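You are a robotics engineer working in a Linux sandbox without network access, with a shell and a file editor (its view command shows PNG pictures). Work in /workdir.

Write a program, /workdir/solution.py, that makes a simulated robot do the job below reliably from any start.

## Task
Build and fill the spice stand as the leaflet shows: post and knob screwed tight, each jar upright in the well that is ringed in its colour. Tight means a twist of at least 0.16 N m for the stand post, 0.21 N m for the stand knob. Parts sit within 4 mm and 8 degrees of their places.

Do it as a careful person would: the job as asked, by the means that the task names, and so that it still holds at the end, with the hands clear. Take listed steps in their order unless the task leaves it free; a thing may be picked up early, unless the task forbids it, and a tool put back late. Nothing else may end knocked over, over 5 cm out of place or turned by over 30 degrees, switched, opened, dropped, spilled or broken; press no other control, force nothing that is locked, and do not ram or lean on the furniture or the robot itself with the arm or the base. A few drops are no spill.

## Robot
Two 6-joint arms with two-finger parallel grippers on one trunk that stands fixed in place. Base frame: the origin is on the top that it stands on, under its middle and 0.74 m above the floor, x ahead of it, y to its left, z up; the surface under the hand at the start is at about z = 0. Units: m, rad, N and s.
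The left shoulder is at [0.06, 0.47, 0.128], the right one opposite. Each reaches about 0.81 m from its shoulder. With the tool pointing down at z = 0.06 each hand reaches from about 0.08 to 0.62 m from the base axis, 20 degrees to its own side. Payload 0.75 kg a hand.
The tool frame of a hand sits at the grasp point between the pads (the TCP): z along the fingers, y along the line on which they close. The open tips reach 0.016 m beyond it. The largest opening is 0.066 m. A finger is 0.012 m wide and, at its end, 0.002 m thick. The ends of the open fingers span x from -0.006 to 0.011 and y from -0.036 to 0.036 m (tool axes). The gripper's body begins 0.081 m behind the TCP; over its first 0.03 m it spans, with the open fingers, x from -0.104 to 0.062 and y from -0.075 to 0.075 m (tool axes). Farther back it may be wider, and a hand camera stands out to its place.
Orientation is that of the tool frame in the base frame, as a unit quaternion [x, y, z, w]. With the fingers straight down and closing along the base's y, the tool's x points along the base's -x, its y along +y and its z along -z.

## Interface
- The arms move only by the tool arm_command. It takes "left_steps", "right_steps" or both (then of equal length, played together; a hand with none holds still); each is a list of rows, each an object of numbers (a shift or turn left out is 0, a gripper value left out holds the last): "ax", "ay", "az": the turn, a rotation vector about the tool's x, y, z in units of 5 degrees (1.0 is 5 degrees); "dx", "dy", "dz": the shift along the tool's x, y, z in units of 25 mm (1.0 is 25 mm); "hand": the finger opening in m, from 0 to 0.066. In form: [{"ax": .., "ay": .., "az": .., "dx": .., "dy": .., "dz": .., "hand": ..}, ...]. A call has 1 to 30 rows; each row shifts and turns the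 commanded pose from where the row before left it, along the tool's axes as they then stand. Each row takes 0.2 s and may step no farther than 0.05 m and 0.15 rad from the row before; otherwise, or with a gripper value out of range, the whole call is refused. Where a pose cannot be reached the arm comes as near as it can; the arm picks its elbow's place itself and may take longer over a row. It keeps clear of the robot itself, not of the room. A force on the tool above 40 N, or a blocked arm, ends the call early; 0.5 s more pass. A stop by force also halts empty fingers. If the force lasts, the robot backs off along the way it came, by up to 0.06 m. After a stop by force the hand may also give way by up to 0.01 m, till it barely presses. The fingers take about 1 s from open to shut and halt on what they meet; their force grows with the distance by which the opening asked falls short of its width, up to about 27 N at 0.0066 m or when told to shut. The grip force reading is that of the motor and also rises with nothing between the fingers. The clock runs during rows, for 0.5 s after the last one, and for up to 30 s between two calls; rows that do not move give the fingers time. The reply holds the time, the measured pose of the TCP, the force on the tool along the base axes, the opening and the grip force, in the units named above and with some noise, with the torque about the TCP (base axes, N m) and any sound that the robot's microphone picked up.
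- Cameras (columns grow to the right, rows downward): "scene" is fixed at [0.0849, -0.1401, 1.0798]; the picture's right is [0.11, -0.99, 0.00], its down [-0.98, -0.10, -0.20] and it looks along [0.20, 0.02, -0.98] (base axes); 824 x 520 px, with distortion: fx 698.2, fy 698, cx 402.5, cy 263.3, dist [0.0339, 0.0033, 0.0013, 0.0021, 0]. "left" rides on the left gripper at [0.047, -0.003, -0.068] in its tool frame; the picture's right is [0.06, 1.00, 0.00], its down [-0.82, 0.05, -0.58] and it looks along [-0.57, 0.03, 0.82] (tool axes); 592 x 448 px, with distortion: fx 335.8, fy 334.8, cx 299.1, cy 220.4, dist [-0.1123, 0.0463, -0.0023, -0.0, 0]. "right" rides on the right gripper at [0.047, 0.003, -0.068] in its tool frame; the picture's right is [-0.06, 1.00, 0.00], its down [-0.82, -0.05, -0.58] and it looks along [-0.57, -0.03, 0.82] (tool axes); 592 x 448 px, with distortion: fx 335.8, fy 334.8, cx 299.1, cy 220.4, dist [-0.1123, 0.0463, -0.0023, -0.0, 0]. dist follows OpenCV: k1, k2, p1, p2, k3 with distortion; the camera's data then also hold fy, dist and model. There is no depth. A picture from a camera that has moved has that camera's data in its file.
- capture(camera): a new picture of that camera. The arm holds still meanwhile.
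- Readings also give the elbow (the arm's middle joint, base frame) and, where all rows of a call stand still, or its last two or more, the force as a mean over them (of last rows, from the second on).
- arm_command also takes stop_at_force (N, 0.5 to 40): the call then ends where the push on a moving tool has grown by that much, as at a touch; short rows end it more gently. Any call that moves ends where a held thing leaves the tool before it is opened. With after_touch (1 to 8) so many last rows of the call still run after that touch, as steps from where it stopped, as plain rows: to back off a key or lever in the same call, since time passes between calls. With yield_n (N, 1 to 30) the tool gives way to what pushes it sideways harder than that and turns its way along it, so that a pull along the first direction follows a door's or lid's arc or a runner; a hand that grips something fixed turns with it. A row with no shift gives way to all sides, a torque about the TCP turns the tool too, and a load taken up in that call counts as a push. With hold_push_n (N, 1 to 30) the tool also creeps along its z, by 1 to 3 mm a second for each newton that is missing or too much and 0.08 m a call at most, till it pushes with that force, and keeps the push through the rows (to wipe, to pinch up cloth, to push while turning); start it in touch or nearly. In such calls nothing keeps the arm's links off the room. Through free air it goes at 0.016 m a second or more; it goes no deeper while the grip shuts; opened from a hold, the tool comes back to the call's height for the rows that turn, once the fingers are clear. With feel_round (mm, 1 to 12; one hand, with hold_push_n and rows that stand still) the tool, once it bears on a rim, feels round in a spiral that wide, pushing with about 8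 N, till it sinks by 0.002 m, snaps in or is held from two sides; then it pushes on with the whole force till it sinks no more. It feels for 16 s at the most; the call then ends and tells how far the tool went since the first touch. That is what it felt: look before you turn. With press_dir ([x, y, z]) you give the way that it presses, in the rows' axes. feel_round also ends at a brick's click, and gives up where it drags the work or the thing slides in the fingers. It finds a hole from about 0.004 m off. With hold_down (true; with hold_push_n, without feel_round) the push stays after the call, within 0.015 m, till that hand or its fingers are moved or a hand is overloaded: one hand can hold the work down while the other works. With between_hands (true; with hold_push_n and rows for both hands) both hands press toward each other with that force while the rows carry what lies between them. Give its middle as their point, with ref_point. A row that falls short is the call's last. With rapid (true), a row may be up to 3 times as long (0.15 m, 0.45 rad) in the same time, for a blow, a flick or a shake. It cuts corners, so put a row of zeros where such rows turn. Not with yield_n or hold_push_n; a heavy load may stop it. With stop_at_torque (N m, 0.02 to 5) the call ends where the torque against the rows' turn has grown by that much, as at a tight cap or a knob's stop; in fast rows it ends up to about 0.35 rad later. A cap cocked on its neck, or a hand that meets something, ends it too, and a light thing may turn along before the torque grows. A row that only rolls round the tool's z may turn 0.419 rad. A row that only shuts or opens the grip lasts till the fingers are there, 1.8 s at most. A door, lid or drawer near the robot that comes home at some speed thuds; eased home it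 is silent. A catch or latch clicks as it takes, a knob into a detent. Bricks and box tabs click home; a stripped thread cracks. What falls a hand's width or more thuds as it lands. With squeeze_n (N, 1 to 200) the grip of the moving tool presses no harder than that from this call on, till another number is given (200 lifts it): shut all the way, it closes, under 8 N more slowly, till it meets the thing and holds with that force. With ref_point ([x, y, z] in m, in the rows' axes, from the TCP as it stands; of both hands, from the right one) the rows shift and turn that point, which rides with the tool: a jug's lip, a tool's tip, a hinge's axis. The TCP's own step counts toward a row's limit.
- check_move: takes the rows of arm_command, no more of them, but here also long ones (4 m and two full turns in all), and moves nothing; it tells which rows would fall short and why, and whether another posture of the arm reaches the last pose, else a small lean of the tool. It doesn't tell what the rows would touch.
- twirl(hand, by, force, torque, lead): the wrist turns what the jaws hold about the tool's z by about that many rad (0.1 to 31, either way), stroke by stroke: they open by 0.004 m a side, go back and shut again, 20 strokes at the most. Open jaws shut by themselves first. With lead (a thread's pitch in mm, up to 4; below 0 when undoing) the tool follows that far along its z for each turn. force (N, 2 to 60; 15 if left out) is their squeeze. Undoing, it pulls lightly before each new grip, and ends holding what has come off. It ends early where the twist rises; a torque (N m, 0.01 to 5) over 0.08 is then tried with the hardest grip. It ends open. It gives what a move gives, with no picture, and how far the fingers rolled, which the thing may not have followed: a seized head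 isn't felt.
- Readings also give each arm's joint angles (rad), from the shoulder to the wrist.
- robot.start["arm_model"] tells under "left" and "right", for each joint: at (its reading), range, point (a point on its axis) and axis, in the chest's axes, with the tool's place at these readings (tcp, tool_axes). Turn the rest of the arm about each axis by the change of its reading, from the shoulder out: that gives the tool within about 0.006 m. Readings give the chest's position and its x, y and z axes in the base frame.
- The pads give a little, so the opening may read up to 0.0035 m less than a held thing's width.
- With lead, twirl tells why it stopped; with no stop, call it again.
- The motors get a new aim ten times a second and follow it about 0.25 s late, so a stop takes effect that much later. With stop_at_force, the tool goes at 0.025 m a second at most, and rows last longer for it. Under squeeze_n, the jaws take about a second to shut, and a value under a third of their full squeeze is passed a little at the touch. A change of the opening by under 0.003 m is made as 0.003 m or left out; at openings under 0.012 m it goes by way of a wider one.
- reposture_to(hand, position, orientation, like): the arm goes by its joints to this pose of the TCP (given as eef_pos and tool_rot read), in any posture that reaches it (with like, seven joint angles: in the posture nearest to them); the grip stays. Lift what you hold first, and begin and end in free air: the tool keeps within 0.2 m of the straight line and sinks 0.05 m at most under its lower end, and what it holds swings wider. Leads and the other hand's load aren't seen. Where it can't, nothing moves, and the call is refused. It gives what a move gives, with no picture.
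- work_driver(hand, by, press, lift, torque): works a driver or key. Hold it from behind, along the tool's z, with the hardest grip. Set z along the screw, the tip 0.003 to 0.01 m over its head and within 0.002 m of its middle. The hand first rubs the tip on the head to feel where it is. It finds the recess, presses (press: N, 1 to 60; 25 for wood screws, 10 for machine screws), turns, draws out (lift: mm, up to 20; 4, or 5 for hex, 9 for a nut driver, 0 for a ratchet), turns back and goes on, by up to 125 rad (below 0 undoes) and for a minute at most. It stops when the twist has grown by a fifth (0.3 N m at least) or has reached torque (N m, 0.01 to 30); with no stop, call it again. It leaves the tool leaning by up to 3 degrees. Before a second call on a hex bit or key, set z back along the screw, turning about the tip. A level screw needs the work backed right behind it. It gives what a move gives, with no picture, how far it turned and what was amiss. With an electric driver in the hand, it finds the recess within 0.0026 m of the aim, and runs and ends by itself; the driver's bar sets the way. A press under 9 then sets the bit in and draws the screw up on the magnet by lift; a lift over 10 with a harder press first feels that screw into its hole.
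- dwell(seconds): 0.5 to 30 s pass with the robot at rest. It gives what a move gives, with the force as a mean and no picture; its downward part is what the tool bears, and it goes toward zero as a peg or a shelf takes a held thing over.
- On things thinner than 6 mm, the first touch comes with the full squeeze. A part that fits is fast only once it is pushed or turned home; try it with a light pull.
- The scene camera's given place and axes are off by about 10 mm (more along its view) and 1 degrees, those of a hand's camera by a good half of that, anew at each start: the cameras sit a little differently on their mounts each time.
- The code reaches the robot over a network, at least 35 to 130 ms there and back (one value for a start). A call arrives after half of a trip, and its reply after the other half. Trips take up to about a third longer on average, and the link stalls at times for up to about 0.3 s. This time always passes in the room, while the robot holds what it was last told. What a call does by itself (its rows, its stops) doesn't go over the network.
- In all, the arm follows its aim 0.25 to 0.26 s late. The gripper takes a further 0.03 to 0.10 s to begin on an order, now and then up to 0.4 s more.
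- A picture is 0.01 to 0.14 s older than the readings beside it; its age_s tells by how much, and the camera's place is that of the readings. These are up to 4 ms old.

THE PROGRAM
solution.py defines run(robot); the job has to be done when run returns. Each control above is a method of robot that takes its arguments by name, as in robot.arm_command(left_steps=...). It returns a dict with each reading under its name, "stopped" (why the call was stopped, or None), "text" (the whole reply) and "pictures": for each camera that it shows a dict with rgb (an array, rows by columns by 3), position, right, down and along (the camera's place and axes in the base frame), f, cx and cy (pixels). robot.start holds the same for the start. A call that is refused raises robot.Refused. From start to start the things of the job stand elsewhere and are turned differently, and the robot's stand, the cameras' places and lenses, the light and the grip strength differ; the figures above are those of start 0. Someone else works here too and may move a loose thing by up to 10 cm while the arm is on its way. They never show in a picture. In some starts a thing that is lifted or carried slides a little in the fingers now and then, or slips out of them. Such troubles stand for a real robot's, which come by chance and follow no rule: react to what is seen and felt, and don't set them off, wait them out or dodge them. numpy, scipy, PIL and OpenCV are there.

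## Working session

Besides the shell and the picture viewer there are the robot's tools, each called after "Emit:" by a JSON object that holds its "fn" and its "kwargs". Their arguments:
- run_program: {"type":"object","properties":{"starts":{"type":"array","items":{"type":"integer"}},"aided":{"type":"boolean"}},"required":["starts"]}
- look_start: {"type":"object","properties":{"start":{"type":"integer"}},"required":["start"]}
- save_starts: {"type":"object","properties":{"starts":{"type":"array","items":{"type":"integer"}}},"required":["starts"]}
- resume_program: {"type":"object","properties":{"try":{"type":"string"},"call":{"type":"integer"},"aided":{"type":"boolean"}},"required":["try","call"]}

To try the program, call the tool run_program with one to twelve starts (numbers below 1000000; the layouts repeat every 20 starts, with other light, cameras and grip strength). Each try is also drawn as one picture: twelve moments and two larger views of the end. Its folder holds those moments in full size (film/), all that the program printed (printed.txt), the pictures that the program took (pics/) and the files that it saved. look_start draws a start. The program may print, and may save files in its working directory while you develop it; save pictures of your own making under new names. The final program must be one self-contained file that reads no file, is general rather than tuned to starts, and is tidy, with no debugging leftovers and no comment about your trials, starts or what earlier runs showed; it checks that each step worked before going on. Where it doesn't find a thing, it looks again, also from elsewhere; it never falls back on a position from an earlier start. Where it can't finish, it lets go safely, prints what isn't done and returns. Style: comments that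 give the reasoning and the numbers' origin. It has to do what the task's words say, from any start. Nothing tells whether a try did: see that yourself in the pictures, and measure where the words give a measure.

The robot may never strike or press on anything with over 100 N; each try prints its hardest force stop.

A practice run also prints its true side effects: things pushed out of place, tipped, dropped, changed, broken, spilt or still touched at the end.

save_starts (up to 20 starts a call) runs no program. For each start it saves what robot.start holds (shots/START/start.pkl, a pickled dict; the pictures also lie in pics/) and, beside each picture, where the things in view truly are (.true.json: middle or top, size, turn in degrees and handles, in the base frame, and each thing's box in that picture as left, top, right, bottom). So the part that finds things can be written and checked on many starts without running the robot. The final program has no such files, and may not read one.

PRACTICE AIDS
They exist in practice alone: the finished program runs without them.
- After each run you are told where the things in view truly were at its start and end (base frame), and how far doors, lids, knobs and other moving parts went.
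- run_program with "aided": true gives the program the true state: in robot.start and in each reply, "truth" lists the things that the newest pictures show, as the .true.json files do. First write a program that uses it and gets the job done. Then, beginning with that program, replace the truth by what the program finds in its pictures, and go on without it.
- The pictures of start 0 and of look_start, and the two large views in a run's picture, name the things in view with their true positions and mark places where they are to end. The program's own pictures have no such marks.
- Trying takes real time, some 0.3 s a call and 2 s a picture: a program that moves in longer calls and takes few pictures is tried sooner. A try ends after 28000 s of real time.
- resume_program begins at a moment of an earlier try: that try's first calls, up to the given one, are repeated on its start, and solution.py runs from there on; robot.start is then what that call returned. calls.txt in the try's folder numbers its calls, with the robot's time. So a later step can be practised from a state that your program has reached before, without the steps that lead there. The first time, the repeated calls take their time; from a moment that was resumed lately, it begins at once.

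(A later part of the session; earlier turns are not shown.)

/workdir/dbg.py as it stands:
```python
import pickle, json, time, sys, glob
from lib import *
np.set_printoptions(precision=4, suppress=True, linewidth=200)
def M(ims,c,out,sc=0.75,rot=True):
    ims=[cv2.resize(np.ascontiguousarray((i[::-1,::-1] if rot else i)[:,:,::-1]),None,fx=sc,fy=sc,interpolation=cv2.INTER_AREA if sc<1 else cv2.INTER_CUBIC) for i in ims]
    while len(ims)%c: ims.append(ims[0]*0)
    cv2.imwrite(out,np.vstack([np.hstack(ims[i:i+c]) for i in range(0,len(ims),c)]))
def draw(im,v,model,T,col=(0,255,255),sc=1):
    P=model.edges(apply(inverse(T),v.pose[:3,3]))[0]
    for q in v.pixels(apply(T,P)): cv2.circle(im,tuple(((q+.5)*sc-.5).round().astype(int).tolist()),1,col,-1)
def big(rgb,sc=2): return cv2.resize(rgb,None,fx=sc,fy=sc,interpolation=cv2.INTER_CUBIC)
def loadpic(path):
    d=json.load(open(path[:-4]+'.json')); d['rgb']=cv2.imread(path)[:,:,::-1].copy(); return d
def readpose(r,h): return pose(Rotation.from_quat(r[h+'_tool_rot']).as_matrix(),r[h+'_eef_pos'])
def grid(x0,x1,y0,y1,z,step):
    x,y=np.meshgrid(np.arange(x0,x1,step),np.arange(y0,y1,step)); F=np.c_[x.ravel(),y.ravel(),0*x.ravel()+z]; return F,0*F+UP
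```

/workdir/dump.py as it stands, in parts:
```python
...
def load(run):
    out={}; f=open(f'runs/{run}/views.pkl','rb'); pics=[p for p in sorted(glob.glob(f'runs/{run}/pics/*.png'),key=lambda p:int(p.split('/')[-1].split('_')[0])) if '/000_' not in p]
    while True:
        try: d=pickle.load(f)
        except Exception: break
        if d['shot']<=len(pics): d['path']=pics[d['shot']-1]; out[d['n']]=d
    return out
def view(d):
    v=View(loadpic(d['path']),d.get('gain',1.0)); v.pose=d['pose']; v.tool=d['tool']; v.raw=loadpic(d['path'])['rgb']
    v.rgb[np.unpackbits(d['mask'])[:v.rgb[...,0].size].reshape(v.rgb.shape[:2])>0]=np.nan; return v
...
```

```bash
cd /workdir; for s in 120 121 122 123 124 125 126 127; do echo == $s; grep -E 'SEATED (post|tier|knob)|SEATED (pink|orange|purple|black|teal)' runs/025_start$s/log.txt | cut -c1-120; done; grep -n 'install tier' -A75 runs/025_start123/log.txt | cut -c1-150
```

```text
== 120
    SEATED post ([0.332, -0.112, 0.098], 0) ([0.332, -0.112, 0.022], -86.0)
    SEATED tier ([0.332, -0.112, 0.143], 0) ([0.332, -0.112, 0.022], -86.0)
    SEATED knob ([0.33, -0.113, 0.172], 0) ([0.33, -0.113, 0.143], -88.0)
    SEATED pink jar ([0.349, -0.165, 0.176], 0) ([0.33, -0.113, 0.143], -88.0)
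    SEATED teal jar ([0.286, -0.148, 0.176], 0) ([0.33, -0.113, 0.143], -88.0)
    SEATED orange jar ([0.388, -0.111, 0.176], 0) ([0.33, -0.113, 0.143], -88.0)
    SEATED black jar ([0.282, -0.081, 0.176], 0) ([0.33, -0.113, 0.143], -88.0)
    SEATED purple jar ([0.347, -0.059, 0.176], 0) ([0.33, -0.113, 0.143], -88.0)
== 121
    SEATED post ([0.332, -0.112, 0.098], 0) ([0.332, -0.112, 0.022], -87.0)
    SEATED tier ([0.332, -0.112, 0.143], 0) ([0.332, -0.112, 0.022], -87.0)
    SEATED knob ([0.331, -0.112, 0.172], 0) ([0.33, -0.113, 0.143], -87.0)
    SEATED pink jar ([0.35, -0.165, 0.176], 0) ([0.33, -0.113, 0.143], -87.0)
    SEATED teal jar ([0.287, -0.148, 0.176], 0) ([0.33, -0.113, 0.143], -87.0)
    SEATED orange jar ([0.387, -0.109, 0.176], 0) ([0.33, -0.113, 0.143], -87.0)
    SEATED black jar ([0.282, -0.082, 0.176], 0) ([0.33, -0.113, 0.143], -87.0)
    SEATED purple jar ([0.345, -0.057, 0.176], 0) ([0.33, -0.113, 0.143], -87.0)
== 122
    SEATED post ([0.332, -0.112, 0.098], 0) ([0.332, -0.112, 0.022], -87.0)
    SEATED tier ([0.331, -0.112, 0.143], 0) ([0.332, -0.112, 0.022], -87.0)
    SEATED knob ([0.326, -0.113, 0.172], 0) ([0.326, -0.113, 0.143], -83.0)
    SEATED pink jar ([0.35, -0.164, 0.176], 0) ([0.326, -0.113, 0.143], -83.0)
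    SEATED teal jar ([0.285, -0.151, 0.176], 0) ([0.326, -0.114, 0.143], -83.0)
    SEATED orange jar ([0.384, -0.106, 0.176], 0) ([0.326, -0.113, 0.143], -83.0)
    SEATED black jar ([0.277, -0.087, 0.176], 0) ([0.326, -0.114, 0.143], -83.0)
    SEATED purple jar ([0.337, -0.058, 0.176], 0) ([0.326, -0.113, 0.143], -83.0)
== 123
    SEATED post ([0.332, -0.062, 0.098], 0) ([0.332, -0.062, 0.022], -86.0)
    SEATED tier ([0.332, -0.062, 0.143], 0) ([0.332, -0.062, 0.022], -86.0)
    SEATED knob ([0.332, -0.062, 0.172], 0) ([0.331, -0.063, 0.143], -92.0)
    SEATED pink jar ([0.347, -0.118, 0.176], 0) ([0.331, -0.063, 0.143], -92.0)
    SEATED teal jar ([0.285, -0.095, 0.176], 0) ([0.331, -0.063, 0.143], -92.0)
    SEATED orange jar ([0.389, -0.066, 0.176], 0) ([0.331, -0.063, 0.143], -92.0)
    SEATED black jar ([0.287, -0.028, 0.176], 0) ([0.331, -0.063, 0.143], -92.0)
    SEATED purple jar ([0.351, -0.01, 0.176], 0) ([0.331, -0.063, 0.143], -92.0)
== 124
    SEATED post ([0.332, -0.062, 0.098], 0) ([0.332, -0.062, 0.022], -87.0)
    SEATED tier ([0.332, -0.061, 0.143], 0) ([0.332, -0.062, 0.022], -87.0)
    SEATED knob ([0.333, -0.063, 0.172], 0) ([0.333, -0.062, 0.143], -90.0)
    SEATED pink jar ([0.352, -0.116, 0.176], 0) ([0.333, -0.063, 0.143], -90.0)
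    SEATED teal jar ([0.288, -0.097, 0.176], 0) ([0.333, -0.063, 0.143], -90.0)
    SEATED orange jar ([0.39, -0.062, 0.176], 0) ([0.333, -0.063, 0.143], -90.0)
    SEATED black jar ([0.287, -0.03, 0.176], 0) ([0.333, -0.063, 0.143], -90.0)
    SEATED purple jar ([0.351, -0.009, 0.176], 0) ([0.333, -0.062, 0.143], -90.0)
== 125
    SEATED post ([0.332, -0.112, 0.098], 0) ([0.332, -0.112, 0.022], -86.0)
    SEATED tier ([0.332, -0.111, 0.143], 0) ([0.332, -0.112, 0.022], -86.0)
    SEATED knob ([0.329, -0.112, 0.172], 0) ([0.329, -0.112, 0.143], -89.0)
    SEATED pink jar ([0.349, -0.165, 0.176], 0) ([0.329, -0.112, 0.143], -89.0)
    SEATED teal jar ([0.284, -0.145, 0.176], 0) ([0.329, -0.112, 0.143], -89.0)
    SEATED orange jar ([0.387, -0.11, 0.176], 0) ([0.329, -0.112, 0.143], -89.0)
    SEATED black jar ([0.282, -0.08, 0.176], 0) ([0.329, -0.112, 0.143], -89.0)
    SEATED purple jar ([0.346, -0.057, 0.176], 0) ([0.329, -0.112, 0.143], -89.0)
== 126
    SEATED post ([0.332, -0.112, 0.098], 0) ([0.332, -0.112, 0.022], -86.0)
    SEATED tier ([0.333, -0.112, 0.143], 0) ([0.332, -0.112, 0.022], -86.0)
    SEATED knob ([0.332, -0.112, 0.172], 0) ([0.332, -0.112, 0.143], -89.0)
    SEATED pink jar ([0.352, -0.164, 0.176], 0) ([0.332, -0.112, 0.143], -89.0)
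    SEATED teal jar ([0.288, -0.146, 0.176], 0) ([0.332, -0.112, 0.143], -89.0)
    SEATED orange jar ([0.39, -0.11, 0.176], 0) ([0.332, -0.112, 0.143], -89.0)
    SEATED black jar ([0.286, -0.08, 0.176], 0) ([0.332, -0.112, 0.143], -89.0)
    SEATED purple jar ([0.348, -0.056, 0.176], 0) ([0.332, -0.112, 0.143], -89.0)
== 127
    SEATED post ([0.332, -0.111, 0.098], 0) ([0.332, -0.111, 0.022], -87.0)
    SEATED tier ([0.332, -0.111, 0.143], 0) ([0.332, -0.111, 0.022], -87.0)
    SEATED knob ([0.331, -0.112, 0.172], 0) ([0.33, -0.111, 0.143], -87.0)
    SEATED pink jar ([0.351, -0.163, 0.176], 0) ([0.33, -0.111, 0.143], -87.0)
    SEATED teal jar ([0.287, -0.146, 0.176], 0) ([0.33, -0.111, 0.143], -87.0)
    SEATED orange jar ([0.388, -0.107, 0.176], 0) ([0.33, -0.111, 0.143], -87.0)
    SEATED black jar ([0.283, -0.081, 0.176], 0) ([0.33, -0.111, 0.143], -87.0)
    SEATED purple jar ([0.346, -0.056, 0.176], 0) ([0.33, -0.111, 0.143], -87.0)
384:[448 t727 cpu44] install tier
385-[449 t732 cpu44] post_watcher right
386-      451 near foot shown 0.21 28 0.68 err [-4  6  0] tilt 0.1/0 yaw -85.7/-86.0
387-[451 t736 cpu45] pick right tier tilt-0
388-      454 near knob shown 0.15 NONE
389-      454 near tier shown 0.72 166 0.98 err [1 6 0] tilt 0.1/0 yaw -68.3/-69.0
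390-      457 near tier shown 0.64 146 0.95 err [1 6 0] tilt 0.1/0 yaw -68.3/-69.0
391-[459 t747 cpu45] lower right left 
392-      462 held [-44.1  -0.2   6.1] [-0.115 -0.003 -0.993] 138 0.83 gap 0.0261 err [-3  6  0] tilt 6.6/7 yaw -84.7/-86.0
393-      462 near foot shown 0.21 32 0.71 err [-4  6  0] tilt 0.0/0 yaw -85.5/-86.0
394-    462 sight off [ 3.1  1.5 56.1] 6.6 deg F [-4.9, -8.8, -7.5]
395-      465 held [-44.4   0.1   6.3] [-0.112 -0.008 -0.994] 140 0.95 gap 0.0261 err [-4  6  0] tilt 0.4/0 yaw -85.3/-86.0
396-      465 near foot shown 0.21 35 0.85 err [-4  6  0] tilt 0.0/0 yaw -85.5/-86.0
397-    465 sight off [-0.5  0.6 37.8] 0.4 deg F [5.0, 9.6, 1.3]
398-      467 held [-44.3  -0.1   6.5] [-0.112 -0.006 -0.994] 134 0.91 gap 0.0261 err [-4  6  0] tilt 0.2/0 yaw -85.2/-86.0
399-      467 near foot shown 0.20 30 0.73 err [-4  6  0] tilt 0.0/0 yaw -85.5/-86.0
400-    467 sight off [-0.4 -0.3 27.2] 0.2 deg F [4.2, 8.9, -0.7]
401-      469 held [-44.3  -0.2   6. ] [-0.099 -0.001 -0.995] 135 0.91 gap 0.0261 err [-3  6 -1] tilt 1.0/1 yaw -85.5/-87.0
402-      469 near foot shown 0.19 33 0.85 err [-4  6  0] tilt 0.0/0 yaw -85.5/-86.0
403-    469 sight off [-0.3 -0.7  0.3] 1.1 deg F [1.2, 2.2, 6.1]
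404-      472 near foot shown 0.20 33 0.85 err [-4  6  0] tilt 0.0/0 yaw -85.5/-86.0
405-      472 near tier shown 0.77 150 0.85 err [-4  5  0] tilt 0.1/0 yaw -87.3/-88.0
406-    SEATED tier ([0.332, -0.062, 0.143], 0) ([0.332, -0.062, 0.022], -86.0)
407-[472 t766 cpu46] install knob
408-[473 t770 cpu46] pick right knob tilt-0
409-      477 near knob shown 1.00 128 0.91 err [-2  5 -1] tilt 0.1/0
410-      480 near knob shown 1.00 134 0.89 err [-2  4  0] tilt 0.2/0
411-      484 near knob shown 1.00 136 0.87 err [-2  5 -1] tilt 0.2/0
412-[486 t788 cpu46] lower right right 
413-      489 held [-0.1  0.  24.3] [-0.005  0.008 -1.   ] 85 0.89 gap 0.0285 err [-5  6 -1] tilt 0.4/0
414-      489 near tier shown 0.44 105 0.99 err [-5  6  0] tilt 0.1/0 yaw -87.6/-88.0
415-    489 sight off [ 0.9  3.2 41.5] 0.4 deg F [-4.8, -6.5, -2.3]
416-      493 held [-0.  -0.  24.3] [-0.005  0.008 -1.   ] 82 0.85 gap 0.0285 err [-5  6 -1] tilt 0.3/0
417-      493 near tier shown 0.38 87 0.99 err [-5  6  0] tilt 0.1/0 yaw -87.6/-88.0
418-    493 sight off [ 0.5  0.1 19.6] 0.4 deg F [6.7, 9.9, 2.9]
419-      495 held [-0.1 -0.  24.3] [-0.004  0.009 -1.   ] 86 0.90 gap 0.0285 err [-5  6  0] tilt 0.4/0
420-      495 near tier shown 0.37 89 0.99 err [-5  5  0] tilt 0.1/0 yaw -87.6/-88.0
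421-    495 sight off [0.5 0.4 7.9] 0.4 deg F [6.3, 10.0, 2.2]
422-[495 t799 cpu46] tighten right knob tilt-0
423-      498 roll 0.04 -> 0.15 0.02 -1.5 0.0285 
424-      499 roll 0.04 -> 0.18 0.04 -7.0 0.0285 
425-      500 roll 0.04 -> 0.22 0.05 -3.4 0.0285 
426-      501 roll 0.04 -> 0.27 0.07 -2.0 0.0285 
427-      502 roll 2.52 -> 2.78 0.04 -5.7 0.0285 
428-      504 roll -5.60 -> -2.79 0.01 -4.0 0.0516 
429-      505 near tier shown 0.50 119 0.99 err [-5  5  1] tilt 0.1/0 yaw -87.5/-89.0
430-      506 near knob shown 1.00 118 0.78 err [-5  5  0] tilt 0.1/0
431-      509 near knob shown 1.00 124 0.79 err [-5  5  0] tilt 0.2/0
432-      512 roll 0.04 -> -2.77 0.03 -1.2 0.0288 
433-      513 roll 0.04 -> -2.73 0.01 0.3 0.0288 
434-      514 roll 0.04 -> -2.68 0.05 -0.3 0.0288 
435-      515 roll 0.04 -> -2.65 0.05 -0.6 0.0288 
436-      516 roll 5.43 -> 2.79 0.06 0.8 0.0288 
437-      518 roll -5.60 -> -2.79 -0.02 -1.7 0.0516 
438-      519 near tier shown 0.51 119 0.98 err [-4  6  1] tilt 0.1/0 yaw -87.4/-88.0
439-      520 near knob shown 1.00 120 0.78 err [-5  5 -1] tilt 0.2/0
440-      523 roll 0.04 -> -2.77 0.04 -0.6 0.03 
441-      524 roll 0.04 -> -2.73 0.03 2.8 0.0297 
442-      525 roll 0.04 -> -2.69 0.07 2.7 0.0297 
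443-      526 roll 0.04 -> -2.66 0.02 3.1 0.0297 
444-      527 roll 5.44 -> 2.78 0.03 -0.7 0.0294 
445-      529 roll -5.60 -> -2.79 0.01 0.3 0.0522 
446-      530 near tier shown 0.52 120 0.99 err [-4  6  1] tilt 0.1/0 yaw -87.4/-88.0
447-      531 near knob shown 1.00 115 0.74 err [-5  5  0] tilt 0.1/0
448-      534 roll 0.04 -> -2.77 0.05 0.5 0.0291 
449-      535 roll 0.04 -> -2.73 0.04 -0.5 0.0291 
450-      536 roll 0.04 -> -2.69 0.04 1.0 0.0291 
451-      537 roll 0.04 -> -2.65 0.07 -1.5 0.0291 
452-      538 roll 5.44 -> 2.79 0.06 -3.5 0.0291 
453-      540 roll -5.60 -> -2.79 0.02 -1.4 0.0519 
454-      541 near tier shown 0.53 120 0.98 err [-4  6  0] tilt 0.1/0 yaw -87.4/-88.0
455-      542 near knob shown 1.00 124 0.77 err [-5  5  0] tilt 0.1/0
456-      545 roll 0.04 -> -2.77 0.09 2.6 0.0303 
457-      546 roll 0.04 -> -2.73 0.06 1.9 0.0303 
458-      547 roll 0.04 -> -2.69 0.04 2.4 0.0303 
459-      548 roll 0.04 -> -2.66 0.07 2.1 0.0303 
```

View /workdir/runs/025_start123/film.png

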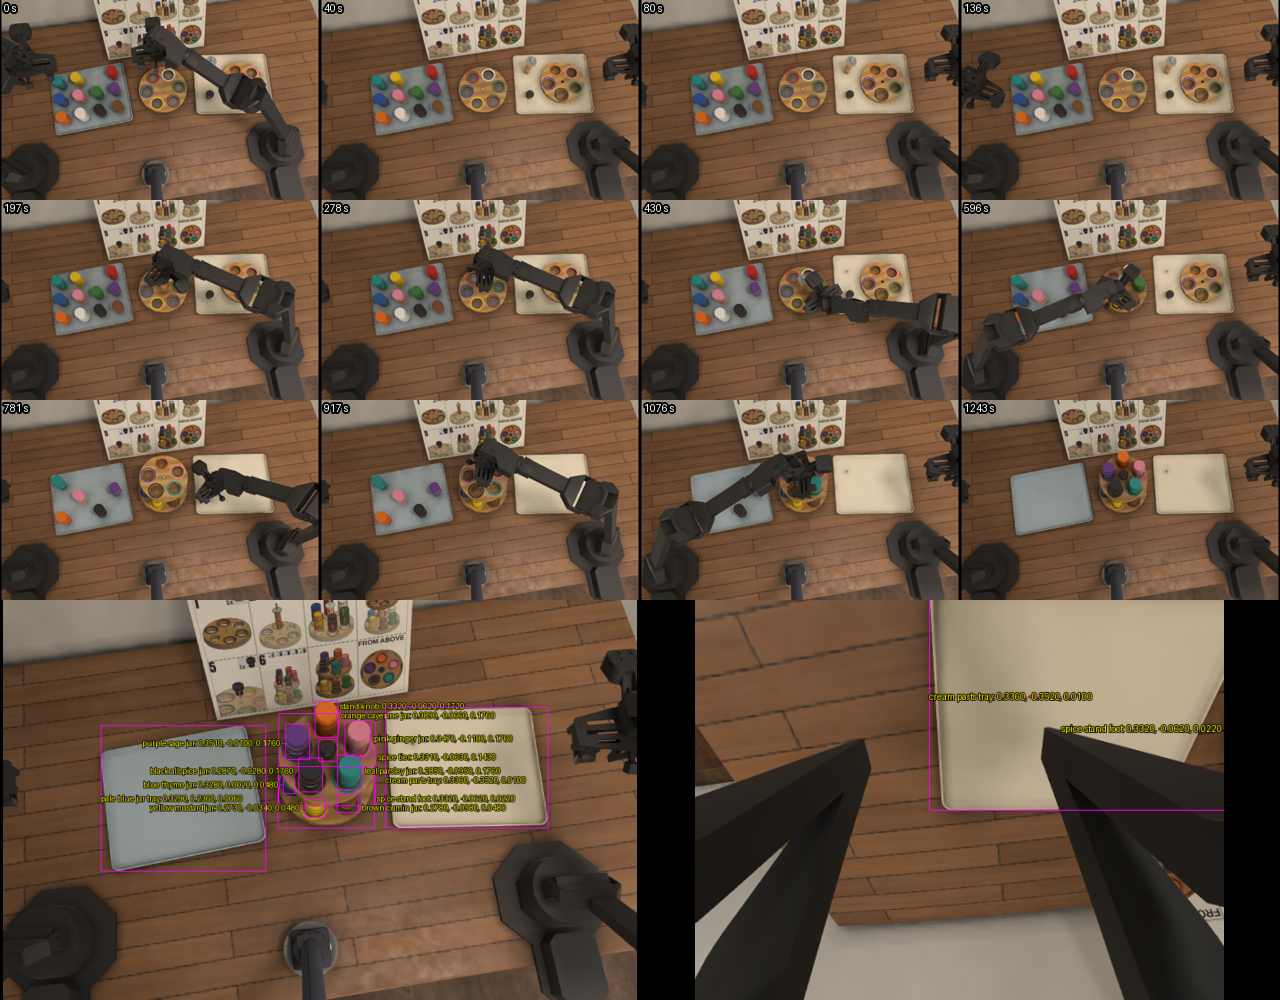

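```bash
cd /workdir; sed -n 460,520p runs/025_start123/log.txt | cut -c1-130; for s in 120 121 122 123 124 125 126 127; do echo == $s; sed -n '/install tier/,/SEATED knob/p' runs/025_start$s/log.txt | grep -E 'held.*yaw|near tier' | sed -e 's/.*yaw //' | tr '\n' ' '; echo; done
```

```text
      549 roll 5.44 -> 2.79 0.04 0.1 0.0303 
      551 roll -5.60 -> -2.79 0.03 2.0 0.0525 
      552 near tier shown 0.53 121 0.99 err [-5  6  0] tilt 0.1/0 yaw -87.4/-88.0
      553 near knob shown 1.00 124 0.80 err [-5  5  0] tilt 0.0/0
      556 roll 0.04 -> -2.77 0.06 7.9 0.0306 
      557 roll 0.04 -> -2.73 0.02 3.7 0.0306 
      558 roll 0.04 -> -2.70 0.06 4.1 0.0306 
      559 roll 0.04 -> -2.65 0.1 2.0 0.0306 
      560 roll 5.44 -> 2.78 0.07 -5.1 0.0291 
      562 roll -5.60 -> -2.80 0.0 -2.2 0.0519 
      563 near tier shown 0.52 121 0.99 err [-4  6  0] tilt 0.1/0 yaw -87.4/-88.0
      564 near knob shown 1.00 121 0.78 err [-5  5  0] tilt 0.2/0
      567 roll 0.04 -> -2.77 0.05 5.1 0.0306 
      568 roll 0.04 -> -2.73 0.06 8.6 0.0306 
      569 roll 0.04 -> -2.69 0.06 0.5 0.0306 
      570 roll 0.04 -> -2.65 0.06 -0.4 0.0306 
      571 roll 5.44 -> 2.79 0.07 0.8 0.0303 
      573 roll -5.60 -> -2.79 0.05 -1.3 0.0525 
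      574 near tier shown 0.52 120 0.98 err [-4  6  1] tilt 0.1/0 yaw -87.4/-88.0
      575 near knob shown 1.00 120 0.77 err [-5  5  0] tilt 0.1/0
      578 roll 0.04 -> -2.77 0.05 4.1 0.0306 
      579 roll 0.04 -> -2.73 0.1 8.9 0.0306 
      580 roll 0.04 -> -2.69 0.07 -0.8 0.0306 
      581 roll 0.04 -> -2.65 0.07 0.3 0.0306 
    call 582 arm_command t930 ['stopped in row 11 (right hand): the torque grew by the amount asked; the commanded pose is now the
      582 roll 5.44 -> -1.07 -0.18 3.3 0.0306 stopped in row 11 (right hand): the torque grew by the amount asked; the commanded p
      583 roll 0.04 -> -1.07 0.23 -1.6 0.0306 
      584 roll 0.04 -> -1.03 0.27 0.4 0.0306 
      585 roll 0.04 -> -0.99 0.27 0.6 0.0306 
      586 roll 0.04 -> -0.96 0.28 0.2 0.0306 
      587 roll 0.04 -> -0.92 0.35 -0.2 0.0306 
      588 roll 0.04 -> -0.88 0.35 3.1 0.0306 
      589 roll 0.04 -> -0.84 0.41 7.4 0.0306 
      590 roll 0.04 -> -0.81 0.43 5.5 0.0306 
      593 near tier shown 0.57 137 0.99 err [-5  6  0] tilt 0.1/0 yaw -91.4/-92.0
      593 near knob shown 0.56 76 0.88 err [-5  5 -1] tilt 0.2/0
    SEATED knob ([0.332, -0.062, 0.172], 0) ([0.331, -0.063, 0.143], -92.0)
[593 t940 cpu47] install pink jar
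[593 t940 cpu48] detour pink jar
[601 t961 cpu48] relay pink jar  
[602 t971 cpu53] pick left pink jar tilt10
      605 near purple jar shown 0.00 NONE
      605 near orange jar shown 0.00 NONE
      605 near teal jar shown 0.83 114 0.85 err [-13   6   1] tilt 0.6/0
      605 near black jar shown 0.62 100 0.93 err [-9  5  1] tilt 0.5/0
      605 near pink jar shown 1.00 147 0.85 err [-10   6   1] tilt 0.6/0
      608 near pink jar shown 1.00 136 0.87 err [-10   6   0] tilt 0.6/0
      611 near pink jar shown 1.00 140 0.89 err [-10   6   1] tilt 0.7/0
[613 t986 cpu53] put_aside left [0.16  0.12  0.002]
      617 held [13.5 -1.  61.9] [-0.189  0.019 -0.982] 103 0.94 gap 0.039 err [-8  4  1] tilt 1.4/1
      623 near pink jar shown 1.00 146 0.85 err [-7  4  2] tilt 0.8/0
[623 t1000 cpu54] install pink jar
[625 t1006 cpu54] pick right pink jar tilt30
      630 near black jar shown 0.64 100 0.94 err [-10   2   1] tilt 0.4/0
      630 near purple jar shown 0.00 NONE
      630 near pink jar shown 1.00 140 0.86 err [-7  2  1] tilt 0.3/0
      633 near pink jar shown 1.00 141 0.95 err [-7  2  0] tilt 0.2/0
[635 t1026 cpu54] lower right right 
      639 held [28.7  0.8 54.7] [-0.499 -0.012 -0.866] 108 0.97 gap 0.0387 err [-5  5  0] tilt 0.5/0
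      639 near tier shown 0.28 59 0.98 err [-5  6  0] tilt 0.0/0 yaw -91.4/-92.0
    639 sight off [ 6.5 -0.3 40.7] 0.5 deg F [5.6, 5.7, 1.8]
== 120
-69.5/-69.0 -69.5/-69.0 -69.5/-69.0 -87.1/-86.0 -86.8/-86.0 -86.6/-86.0 -86.8/-86.0 -87.2/-87.0 -87.1/-86.0 -87.1/-86.0 -87.1/-86.0 -87.1/-86.0 -87.0/-86.0 -85.9/-85.0 -85.9/-85.0 -86.0/-85.0 -85.9/-85.0 -85.9/-85.0 -85.7/-85.0 -89.0/-88.0 
== 121
-58.2/-58.0 -58.2/-58.0 -58.2/-58.0 -86.8/-87.0 -86.2/-86.0 -86.1/-86.0 -86.1/-86.0 -86.1/-86.0 -86.2/-86.0 -86.2/-86.0 -86.2/-86.0 -86.2/-86.0 -86.2/-86.0 -85.3/-85.0 -85.1/-85.0 -85.2/-85.0 -85.2/-85.0 -85.3/-85.0 -85.3/-85.0 -85.2/-85.0 -87.2/-87.0 
== 122
-55.7/-56.0 -55.7/-56.0 -55.7/-56.0 -85.3/-86.0 -86.1/-87.0 -86.1/-87.0 -86.2/-87.0 -86.2/-87.0 -86.2/-87.0 -86.2/-87.0 -86.2/-87.0 -86.1/-87.0 -84.7/-85.0 -84.7/-85.0 -84.5/-85.0 -82.3/-83.0 -82.3/-83.0 -82.2/-83.0 -82.4/-83.0 
== 123
-68.3/-69.0 -68.3/-69.0 -84.7/-86.0 -85.3/-86.0 -85.2/-86.0 -85.5/-87.0 -87.3/-88.0 -87.6/-88.0 -87.6/-88.0 -87.6/-88.0 -87.5/-89.0 -87.4/-88.0 -87.4/-88.0 -87.4/-88.0 -87.4/-88.0 -87.4/-88.0 -87.4/-88.0 -91.4/-92.0 
== 124
-63.5/-63.0 -63.6/-63.0 -86.0/-86.0 -86.8/-87.0 -86.4/-86.0 -86.3/-86.0 -86.3/-86.0 -86.2/-86.0 -86.3/-86.0 -86.3/-86.0 -86.3/-86.0 -86.3/-86.0 -86.3/-86.0 -86.3/-86.0 -85.9/-86.0 -85.9/-86.0 -86.0/-86.0 -86.4/-87.0 -86.4/-87.0 -86.6/-87.0 -86.6/-87.0 -90.1/-90.0 
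== 125
-69.1/-70.0 -69.1/-70.0 -85.4/-86.0 -85.9/-87.0 -86.0/-87.0 -86.1/-87.0 -86.2/-87.0 -86.3/-87.0 -86.4/-87.0 -86.4/-87.0 -86.3/-87.0 -86.4/-87.0 -84.4/-85.0 -84.3/-85.0 -84.4/-85.0 -84.3/-85.0 -84.4/-85.0 -88.4/-89.0 
== 126
-65.2/-65.0 -65.1/-65.0 -86.4/-87.0 -86.1/-87.0 -86.2/-87.0 -86.4/-87.0 -86.7/-87.0 -86.9/-87.0 -86.9/-87.0 -86.9/-87.0 -86.9/-87.0 -86.9/-87.0 -86.9/-87.0 -86.8/-87.0 -86.9/-87.0 -86.9/-87.0 -86.5/-87.0 -86.6/-87.0 -88.8/-89.0 
== 127
-59.7/-59.0 -59.7/-59.0 -87.7/-87.0 -88.3/-87.0 -88.3/-87.0 -88.6/-87.0 -88.6/-87.0 -88.6/-87.0 -88.6/-87.0 -88.6/-87.0 -88.6/-87.0 -88.6/-87.0 -88.5/-87.0 -88.1/-87.0 -88.1/-87.0 -88.1/-87.0 -87.5/-86.0 -87.5/-86.0 -87.6/-86.0 -88.4/-87.0 
```

```bash
cd /workdir; grep -n 'no clear way' -B8 -A12 runs/025_start127/log.txt | cut -c1-130; echo; sed -n '/survey/,/install post/p' runs/025_start124/log.txt | cut -c1-110 | head -50;  sed -n '/install post/,/pick/p' runs/025_start124/log.txt | grep -v 'near' | cut -c1-110 | head -30
```

```text
604-[746 t1247 cpu67] put_aside left [0.24  0.04  0.002]
605-      749 held [13.5 -0.5 60.4] [-0.176  0.009 -0.984] 95 0.92 gap 0.0387 err [4 0 1] tilt 0.8/0
606-      755 near purple jar shown 1.00 136 0.80 err [5 0 1] tilt 0.4/0
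607-[755 t1257 cpu68] install purple jar
608-[756 t1262 cpu68] pick right purple jar tilt10
609-      761 near purple jar shown 1.00 145 0.84 err [ 4 -1  0] tilt 0.3/0
610-      764 near purple jar shown 1.00 134 0.85 err [ 3 -2  0] tilt 0.4/0
611-[766 t1280 cpu69] lower right right 
612:Trouble: the right arm found no clear way
613-[766 t1280 cpu70] recover
614-[768 t1284 cpu70] free_hand right
615-[768 t1284 cpu71] put_aside right [0.24  0.037 0.004]
616-      770 held [13.  -0.5 60.4] [-0.178  0.01  -0.984] 96 0.90 gap 0.039 err [ 3 -2  0] tilt 1.0/1
617-      775 near purple jar shown 1.00 144 0.84 err [ 4 -2  0] tilt 0.3/0
618-[775 t1292 cpu71] install purple jar
619-[775 t1292 cpu71] pick right purple jar tilt10
620-      778 near purple jar shown 1.00 150 0.87 err [ 3 -2  0] tilt 0.4/0
621-      781 near purple jar shown 1.00 134 0.85 err [ 3 -2  0] tilt 0.4/0
622-[783 t1303 cpu71] lower right right 
623-      787 held [11.8 -0.6 61.6] [-0.179  0.012 -0.984] 96 0.91 gap 0.039 err [ 1 -2  1] tilt 1.2/1
624-      787 near tier shown 0.27 55 0.98 err [ 2 -2  0] tilt 0.1/0 yaw -88.4/-87.0

[46 t89 cpu3] survey
      59 anywhere tier 240 1.00 err [ 5 -2  0] tilt 0.6/0 yaw -63.5/-63.0
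      59 anywhere tier 234 0.97 err [ 5 -2  0] tilt 0.6/0 yaw -63.5/-63.0
      59 anywhere tier 233 0.97 err [ 4 -2  0] tilt 0.7/0 yaw -63.4/-63.0
      59 anywhere green jar 153 0.87 err [ 9 -2  0] tilt 0.4/0
      59 anywhere green jar 142 0.83 err [ 9 -4  0] tilt 0.5/0
      59 anywhere green jar 155 0.90 err [10 -2  0] tilt 0.6/0
      59 anywhere white jar 136 0.91 err [ 12 -73   0] tilt 0.7/0
      59 anywhere white jar 126 0.84 err [ 8 -4 -1] tilt 0.1/0
      59 anywhere white jar 128 0.85 err [10 -2  0] tilt 0.5/0
      59 anywhere red jar 161 0.89 err [ 8 -3  0] tilt 0.3/0
      59 anywhere red jar 146 0.81 err [ 8 -5  0] tilt 0.4/0
      59 anywhere red jar 68 0.83 err [10 -3 -1] tilt 0.6/0
      59 anywhere blue jar 126 0.72 err [10 -2  0] tilt 0.4/0
      59 anywhere blue jar 135 0.77 err [11 -2 -1] tilt 0.3/0
      59 anywhere yellow jar 104 0.69 err [ 8 -3 -1] tilt 3.4/0
      59 anywhere yellow jar 142 0.79 err [ 9 -5  0] tilt 0.8/0
      59 anywhere yellow jar 135 0.78 err [11 -3 -1] tilt 0.4/0
      59 anywhere brown jar 139 0.79 err [ 9 -1  0] tilt 0.5/0
      59 anywhere brown jar 149 0.85 err [ 8 -4  0] tilt 0.3/0
      59 anywhere brown jar 147 0.82 err [10 -1 -1] tilt 0.6/0
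      59 anywhere pink jar 137 0.90 err [10 -2 -1] tilt 2.0/0
      59 anywhere pink jar 138 0.78 err [ 9 -4 -1] tilt 0.3/0
      59 anywhere pink jar 94 0.98 err [10 -2 -1] tilt 0.0/0
      59 anywhere orange jar 97 0.73 err [10 -2 -1] tilt 0.4/0
      59 anywhere orange jar 152 0.86 err [ 9 -4  0] tilt 0.6/0
      59 anywhere orange jar 142 0.81 err [11 -2  1] tilt 0.4/0
      59 anywhere purple jar 163 0.93 err [ 9 -1  0] tilt 0.7/0
      59 anywhere purple jar 142 0.81 err [ 8 -4  0] tilt 0.4/0
      59 anywhere purple jar 164 0.93 err [10 -2  0] tilt 0.7/0
      59 anywhere teal jar 141 0.80 err [10 -2  0] tilt 0.9/0
      59 anywhere teal jar 120 0.92 err [ 9 -4  0] tilt 0.7/0
      59 anywhere teal jar 69 0.63 err [11 -2 -1] tilt 0.5/0
      59 anywhere post 171 0.91 err [ 6 -2 -1] tilt 0.3/0
      59 anywhere post 84 0.72 err [ 7 -2 -2] tilt 0.4/0
      59 anywhere post 155 0.85 err [ 5 -2 -1] tilt 0.4/0
      59 anywhere knob 113 0.82 err [ 7 -1 -2] tilt 0.2/0
      59 anywhere knob 113 0.68 err [ 6  0 -2] tilt 0.1/0
      59 anywhere knob 114 0.77 err [ 6 -1 -2] tilt 0.3/0
      59 anywhere knob 126 0.73 err [ 5 -1 -2] tilt 0.1/0
[59 t110 cpu25] install post
[59 t110 cpu25] install post
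[59 t110 cpu25] inspect blue jar
[62 t136 cpu25] inspect brown jar
[65 t141 cpu26] inspect knob
[68 t147 cpu26] inspect red jar
[71 t154 cpu26] inspect white jar
[80 t171 cpu29] find black jar
      83 anywhere black jar 153 0.89 err [ 9 -3  0] tilt 0.4/0
[83 t182 cpu29] inspect black jar 
[85 t184 cpu29] find white jar
      87 anywhere white jar 124 0.83 err [ 9 -3  0] tilt 0.2/0
[87 t186 cpu30] inspect white jar 
[92 t196 cpu31] pick right post tilt-0
```

```bash
cd /workdir; cat dump.py | head -30; ls runs/025_start124/pics | sed -n 18,32p; sed -n '/inspect white jar/,/pick right post/p' runs/025_start124/log.txt | grep -E 'white|black' | cut -c1-110 | head -30
```

```text
from dbg import *
PARTS={p.name:p for p in [FOOT,TIER,POST,KNOB,*JARS.values()]}
def load(run):
    out={}; f=open(f'runs/{run}/views.pkl','rb'); pics=[p for p in sorted(glob.glob(f'runs/{run}/pics/*.png'),key=lambda p:int(p.split('/')[-1].split('_')[0])) if '/000_' not in p]
    while True:
        try: d=pickle.load(f)
        except Exception: break
        if d['shot']<=len(pics): d['path']=pics[d['shot']-1]; out[d['n']]=d
    return out
def view(d):
    v=View(loadpic(d['path']),d.get('gain',1.0)); v.pose=d['pose']; v.tool=d['tool']; v.raw=loadpic(d['path'])['rgb']
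    v.rgb[np.unpackbits(d['mask'])[:v.rgb[...,0].size].reshape(v.rgb.shape[:2])>0]=np.nan; return v
def world(d):
    class A: pass
    room=Room([]); room.places.update({PARTS[n]:T.copy() for n,T in d['places'].items()}); room.stand={PARTS[n] for n in d['stand']}
    a=A(); a.held=PARTS.get(d['held']); a.in_hand=d['in_hand']; a.tool=lambda: d['tool']; a.gap=d['gap']
    return Lookout(room,[a]),a
def tr(d,part):
    key=part.name.split()[0]
    c=[t for k,t in d['truth'].items() if key in k.split() and 'tray' not in k and (k.endswith('jar') or k.endswith(key))]
    return c[0] if c else None
def over(v,part,T,im=None,sc=1):
    im=v.raw.copy() if im is None else im
    if sc!=1 and im.shape==v.raw.shape: im=big(im,sc)
    points,along,inward,paints=part.edges(apply(inverse(T),v.pose[:3,3])); C=inverse(v.pose)@T
    at,n=edge_pixels(v,lambda p:apply(C,p),points,along,inward); off,mer,ins=nearest_edges(v,at,n,1.5,paints,part.behind)
    for q,o,m,i in zip(at,off,mer,ins): cv2.circle(im,tuple(((q+.5)*sc-.5).round().astype(int).tolist()),2,(0,255,255) if m>.15 and abs(o)<1 else (255,0,0) if i else (255,255,0),-1)
    return im
020_left.png
022_left.json
022_left.png
024_left.json
024_left.png
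027_left.json
027_left.png
030_left.json
030_left.png
034_right.json
034_right.png
037_right.json
037_right.png
039_right.json
039_right.png
[71 t154 cpu26] inspect white jar
      73 near white jar shown 1.00 NONE
      75 near white jar shown 1.00 NONE
      78 near white jar shown 0.86 NONE
      80 near white jar shown 0.85 NONE
[80 t171 cpu29] find black jar
      83 anywhere black jar 153 0.89 err [ 9 -3  0] tilt 0.4/0
[83 t182 cpu29] inspect black jar 
      85 near black jar shown 1.00 155 0.88 err [ 9 -2  1] tilt 0.4/0
[85 t184 cpu29] find white jar
      87 anywhere white jar 124 0.83 err [ 9 -3  0] tilt 0.2/0
[87 t186 cpu30] inspect white jar 
      89 near white jar shown 1.00 131 0.90 err [ 9 -2  2] tilt 0.4/0
      89 near black jar shown 1.00 166 0.92 err [ 8 -2  2] tilt 0.3/0
      91 near white jar shown 1.00 130 0.89 err [ 8 -4  3] tilt 0.5/0
      91 near black jar shown 1.00 159 0.90 err [ 8 -3  2] tilt 0.2/0
```

```bash
cd /workdir; cat > tmp/a.py <<'E'
import sys; sys.path.insert(0,'/workdir')
from dump import *
D=load('025_start124'); ks=[k for k in D if 46<k<=59]; print(ks)
cv2.imwrite('v.png',np.hstack([view(D[k]).raw for k in ks[:3]])[...,::-1])
E
python3 tmp/a.py
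```

```text
[48, 50, 52, 55, 57, 59]
```

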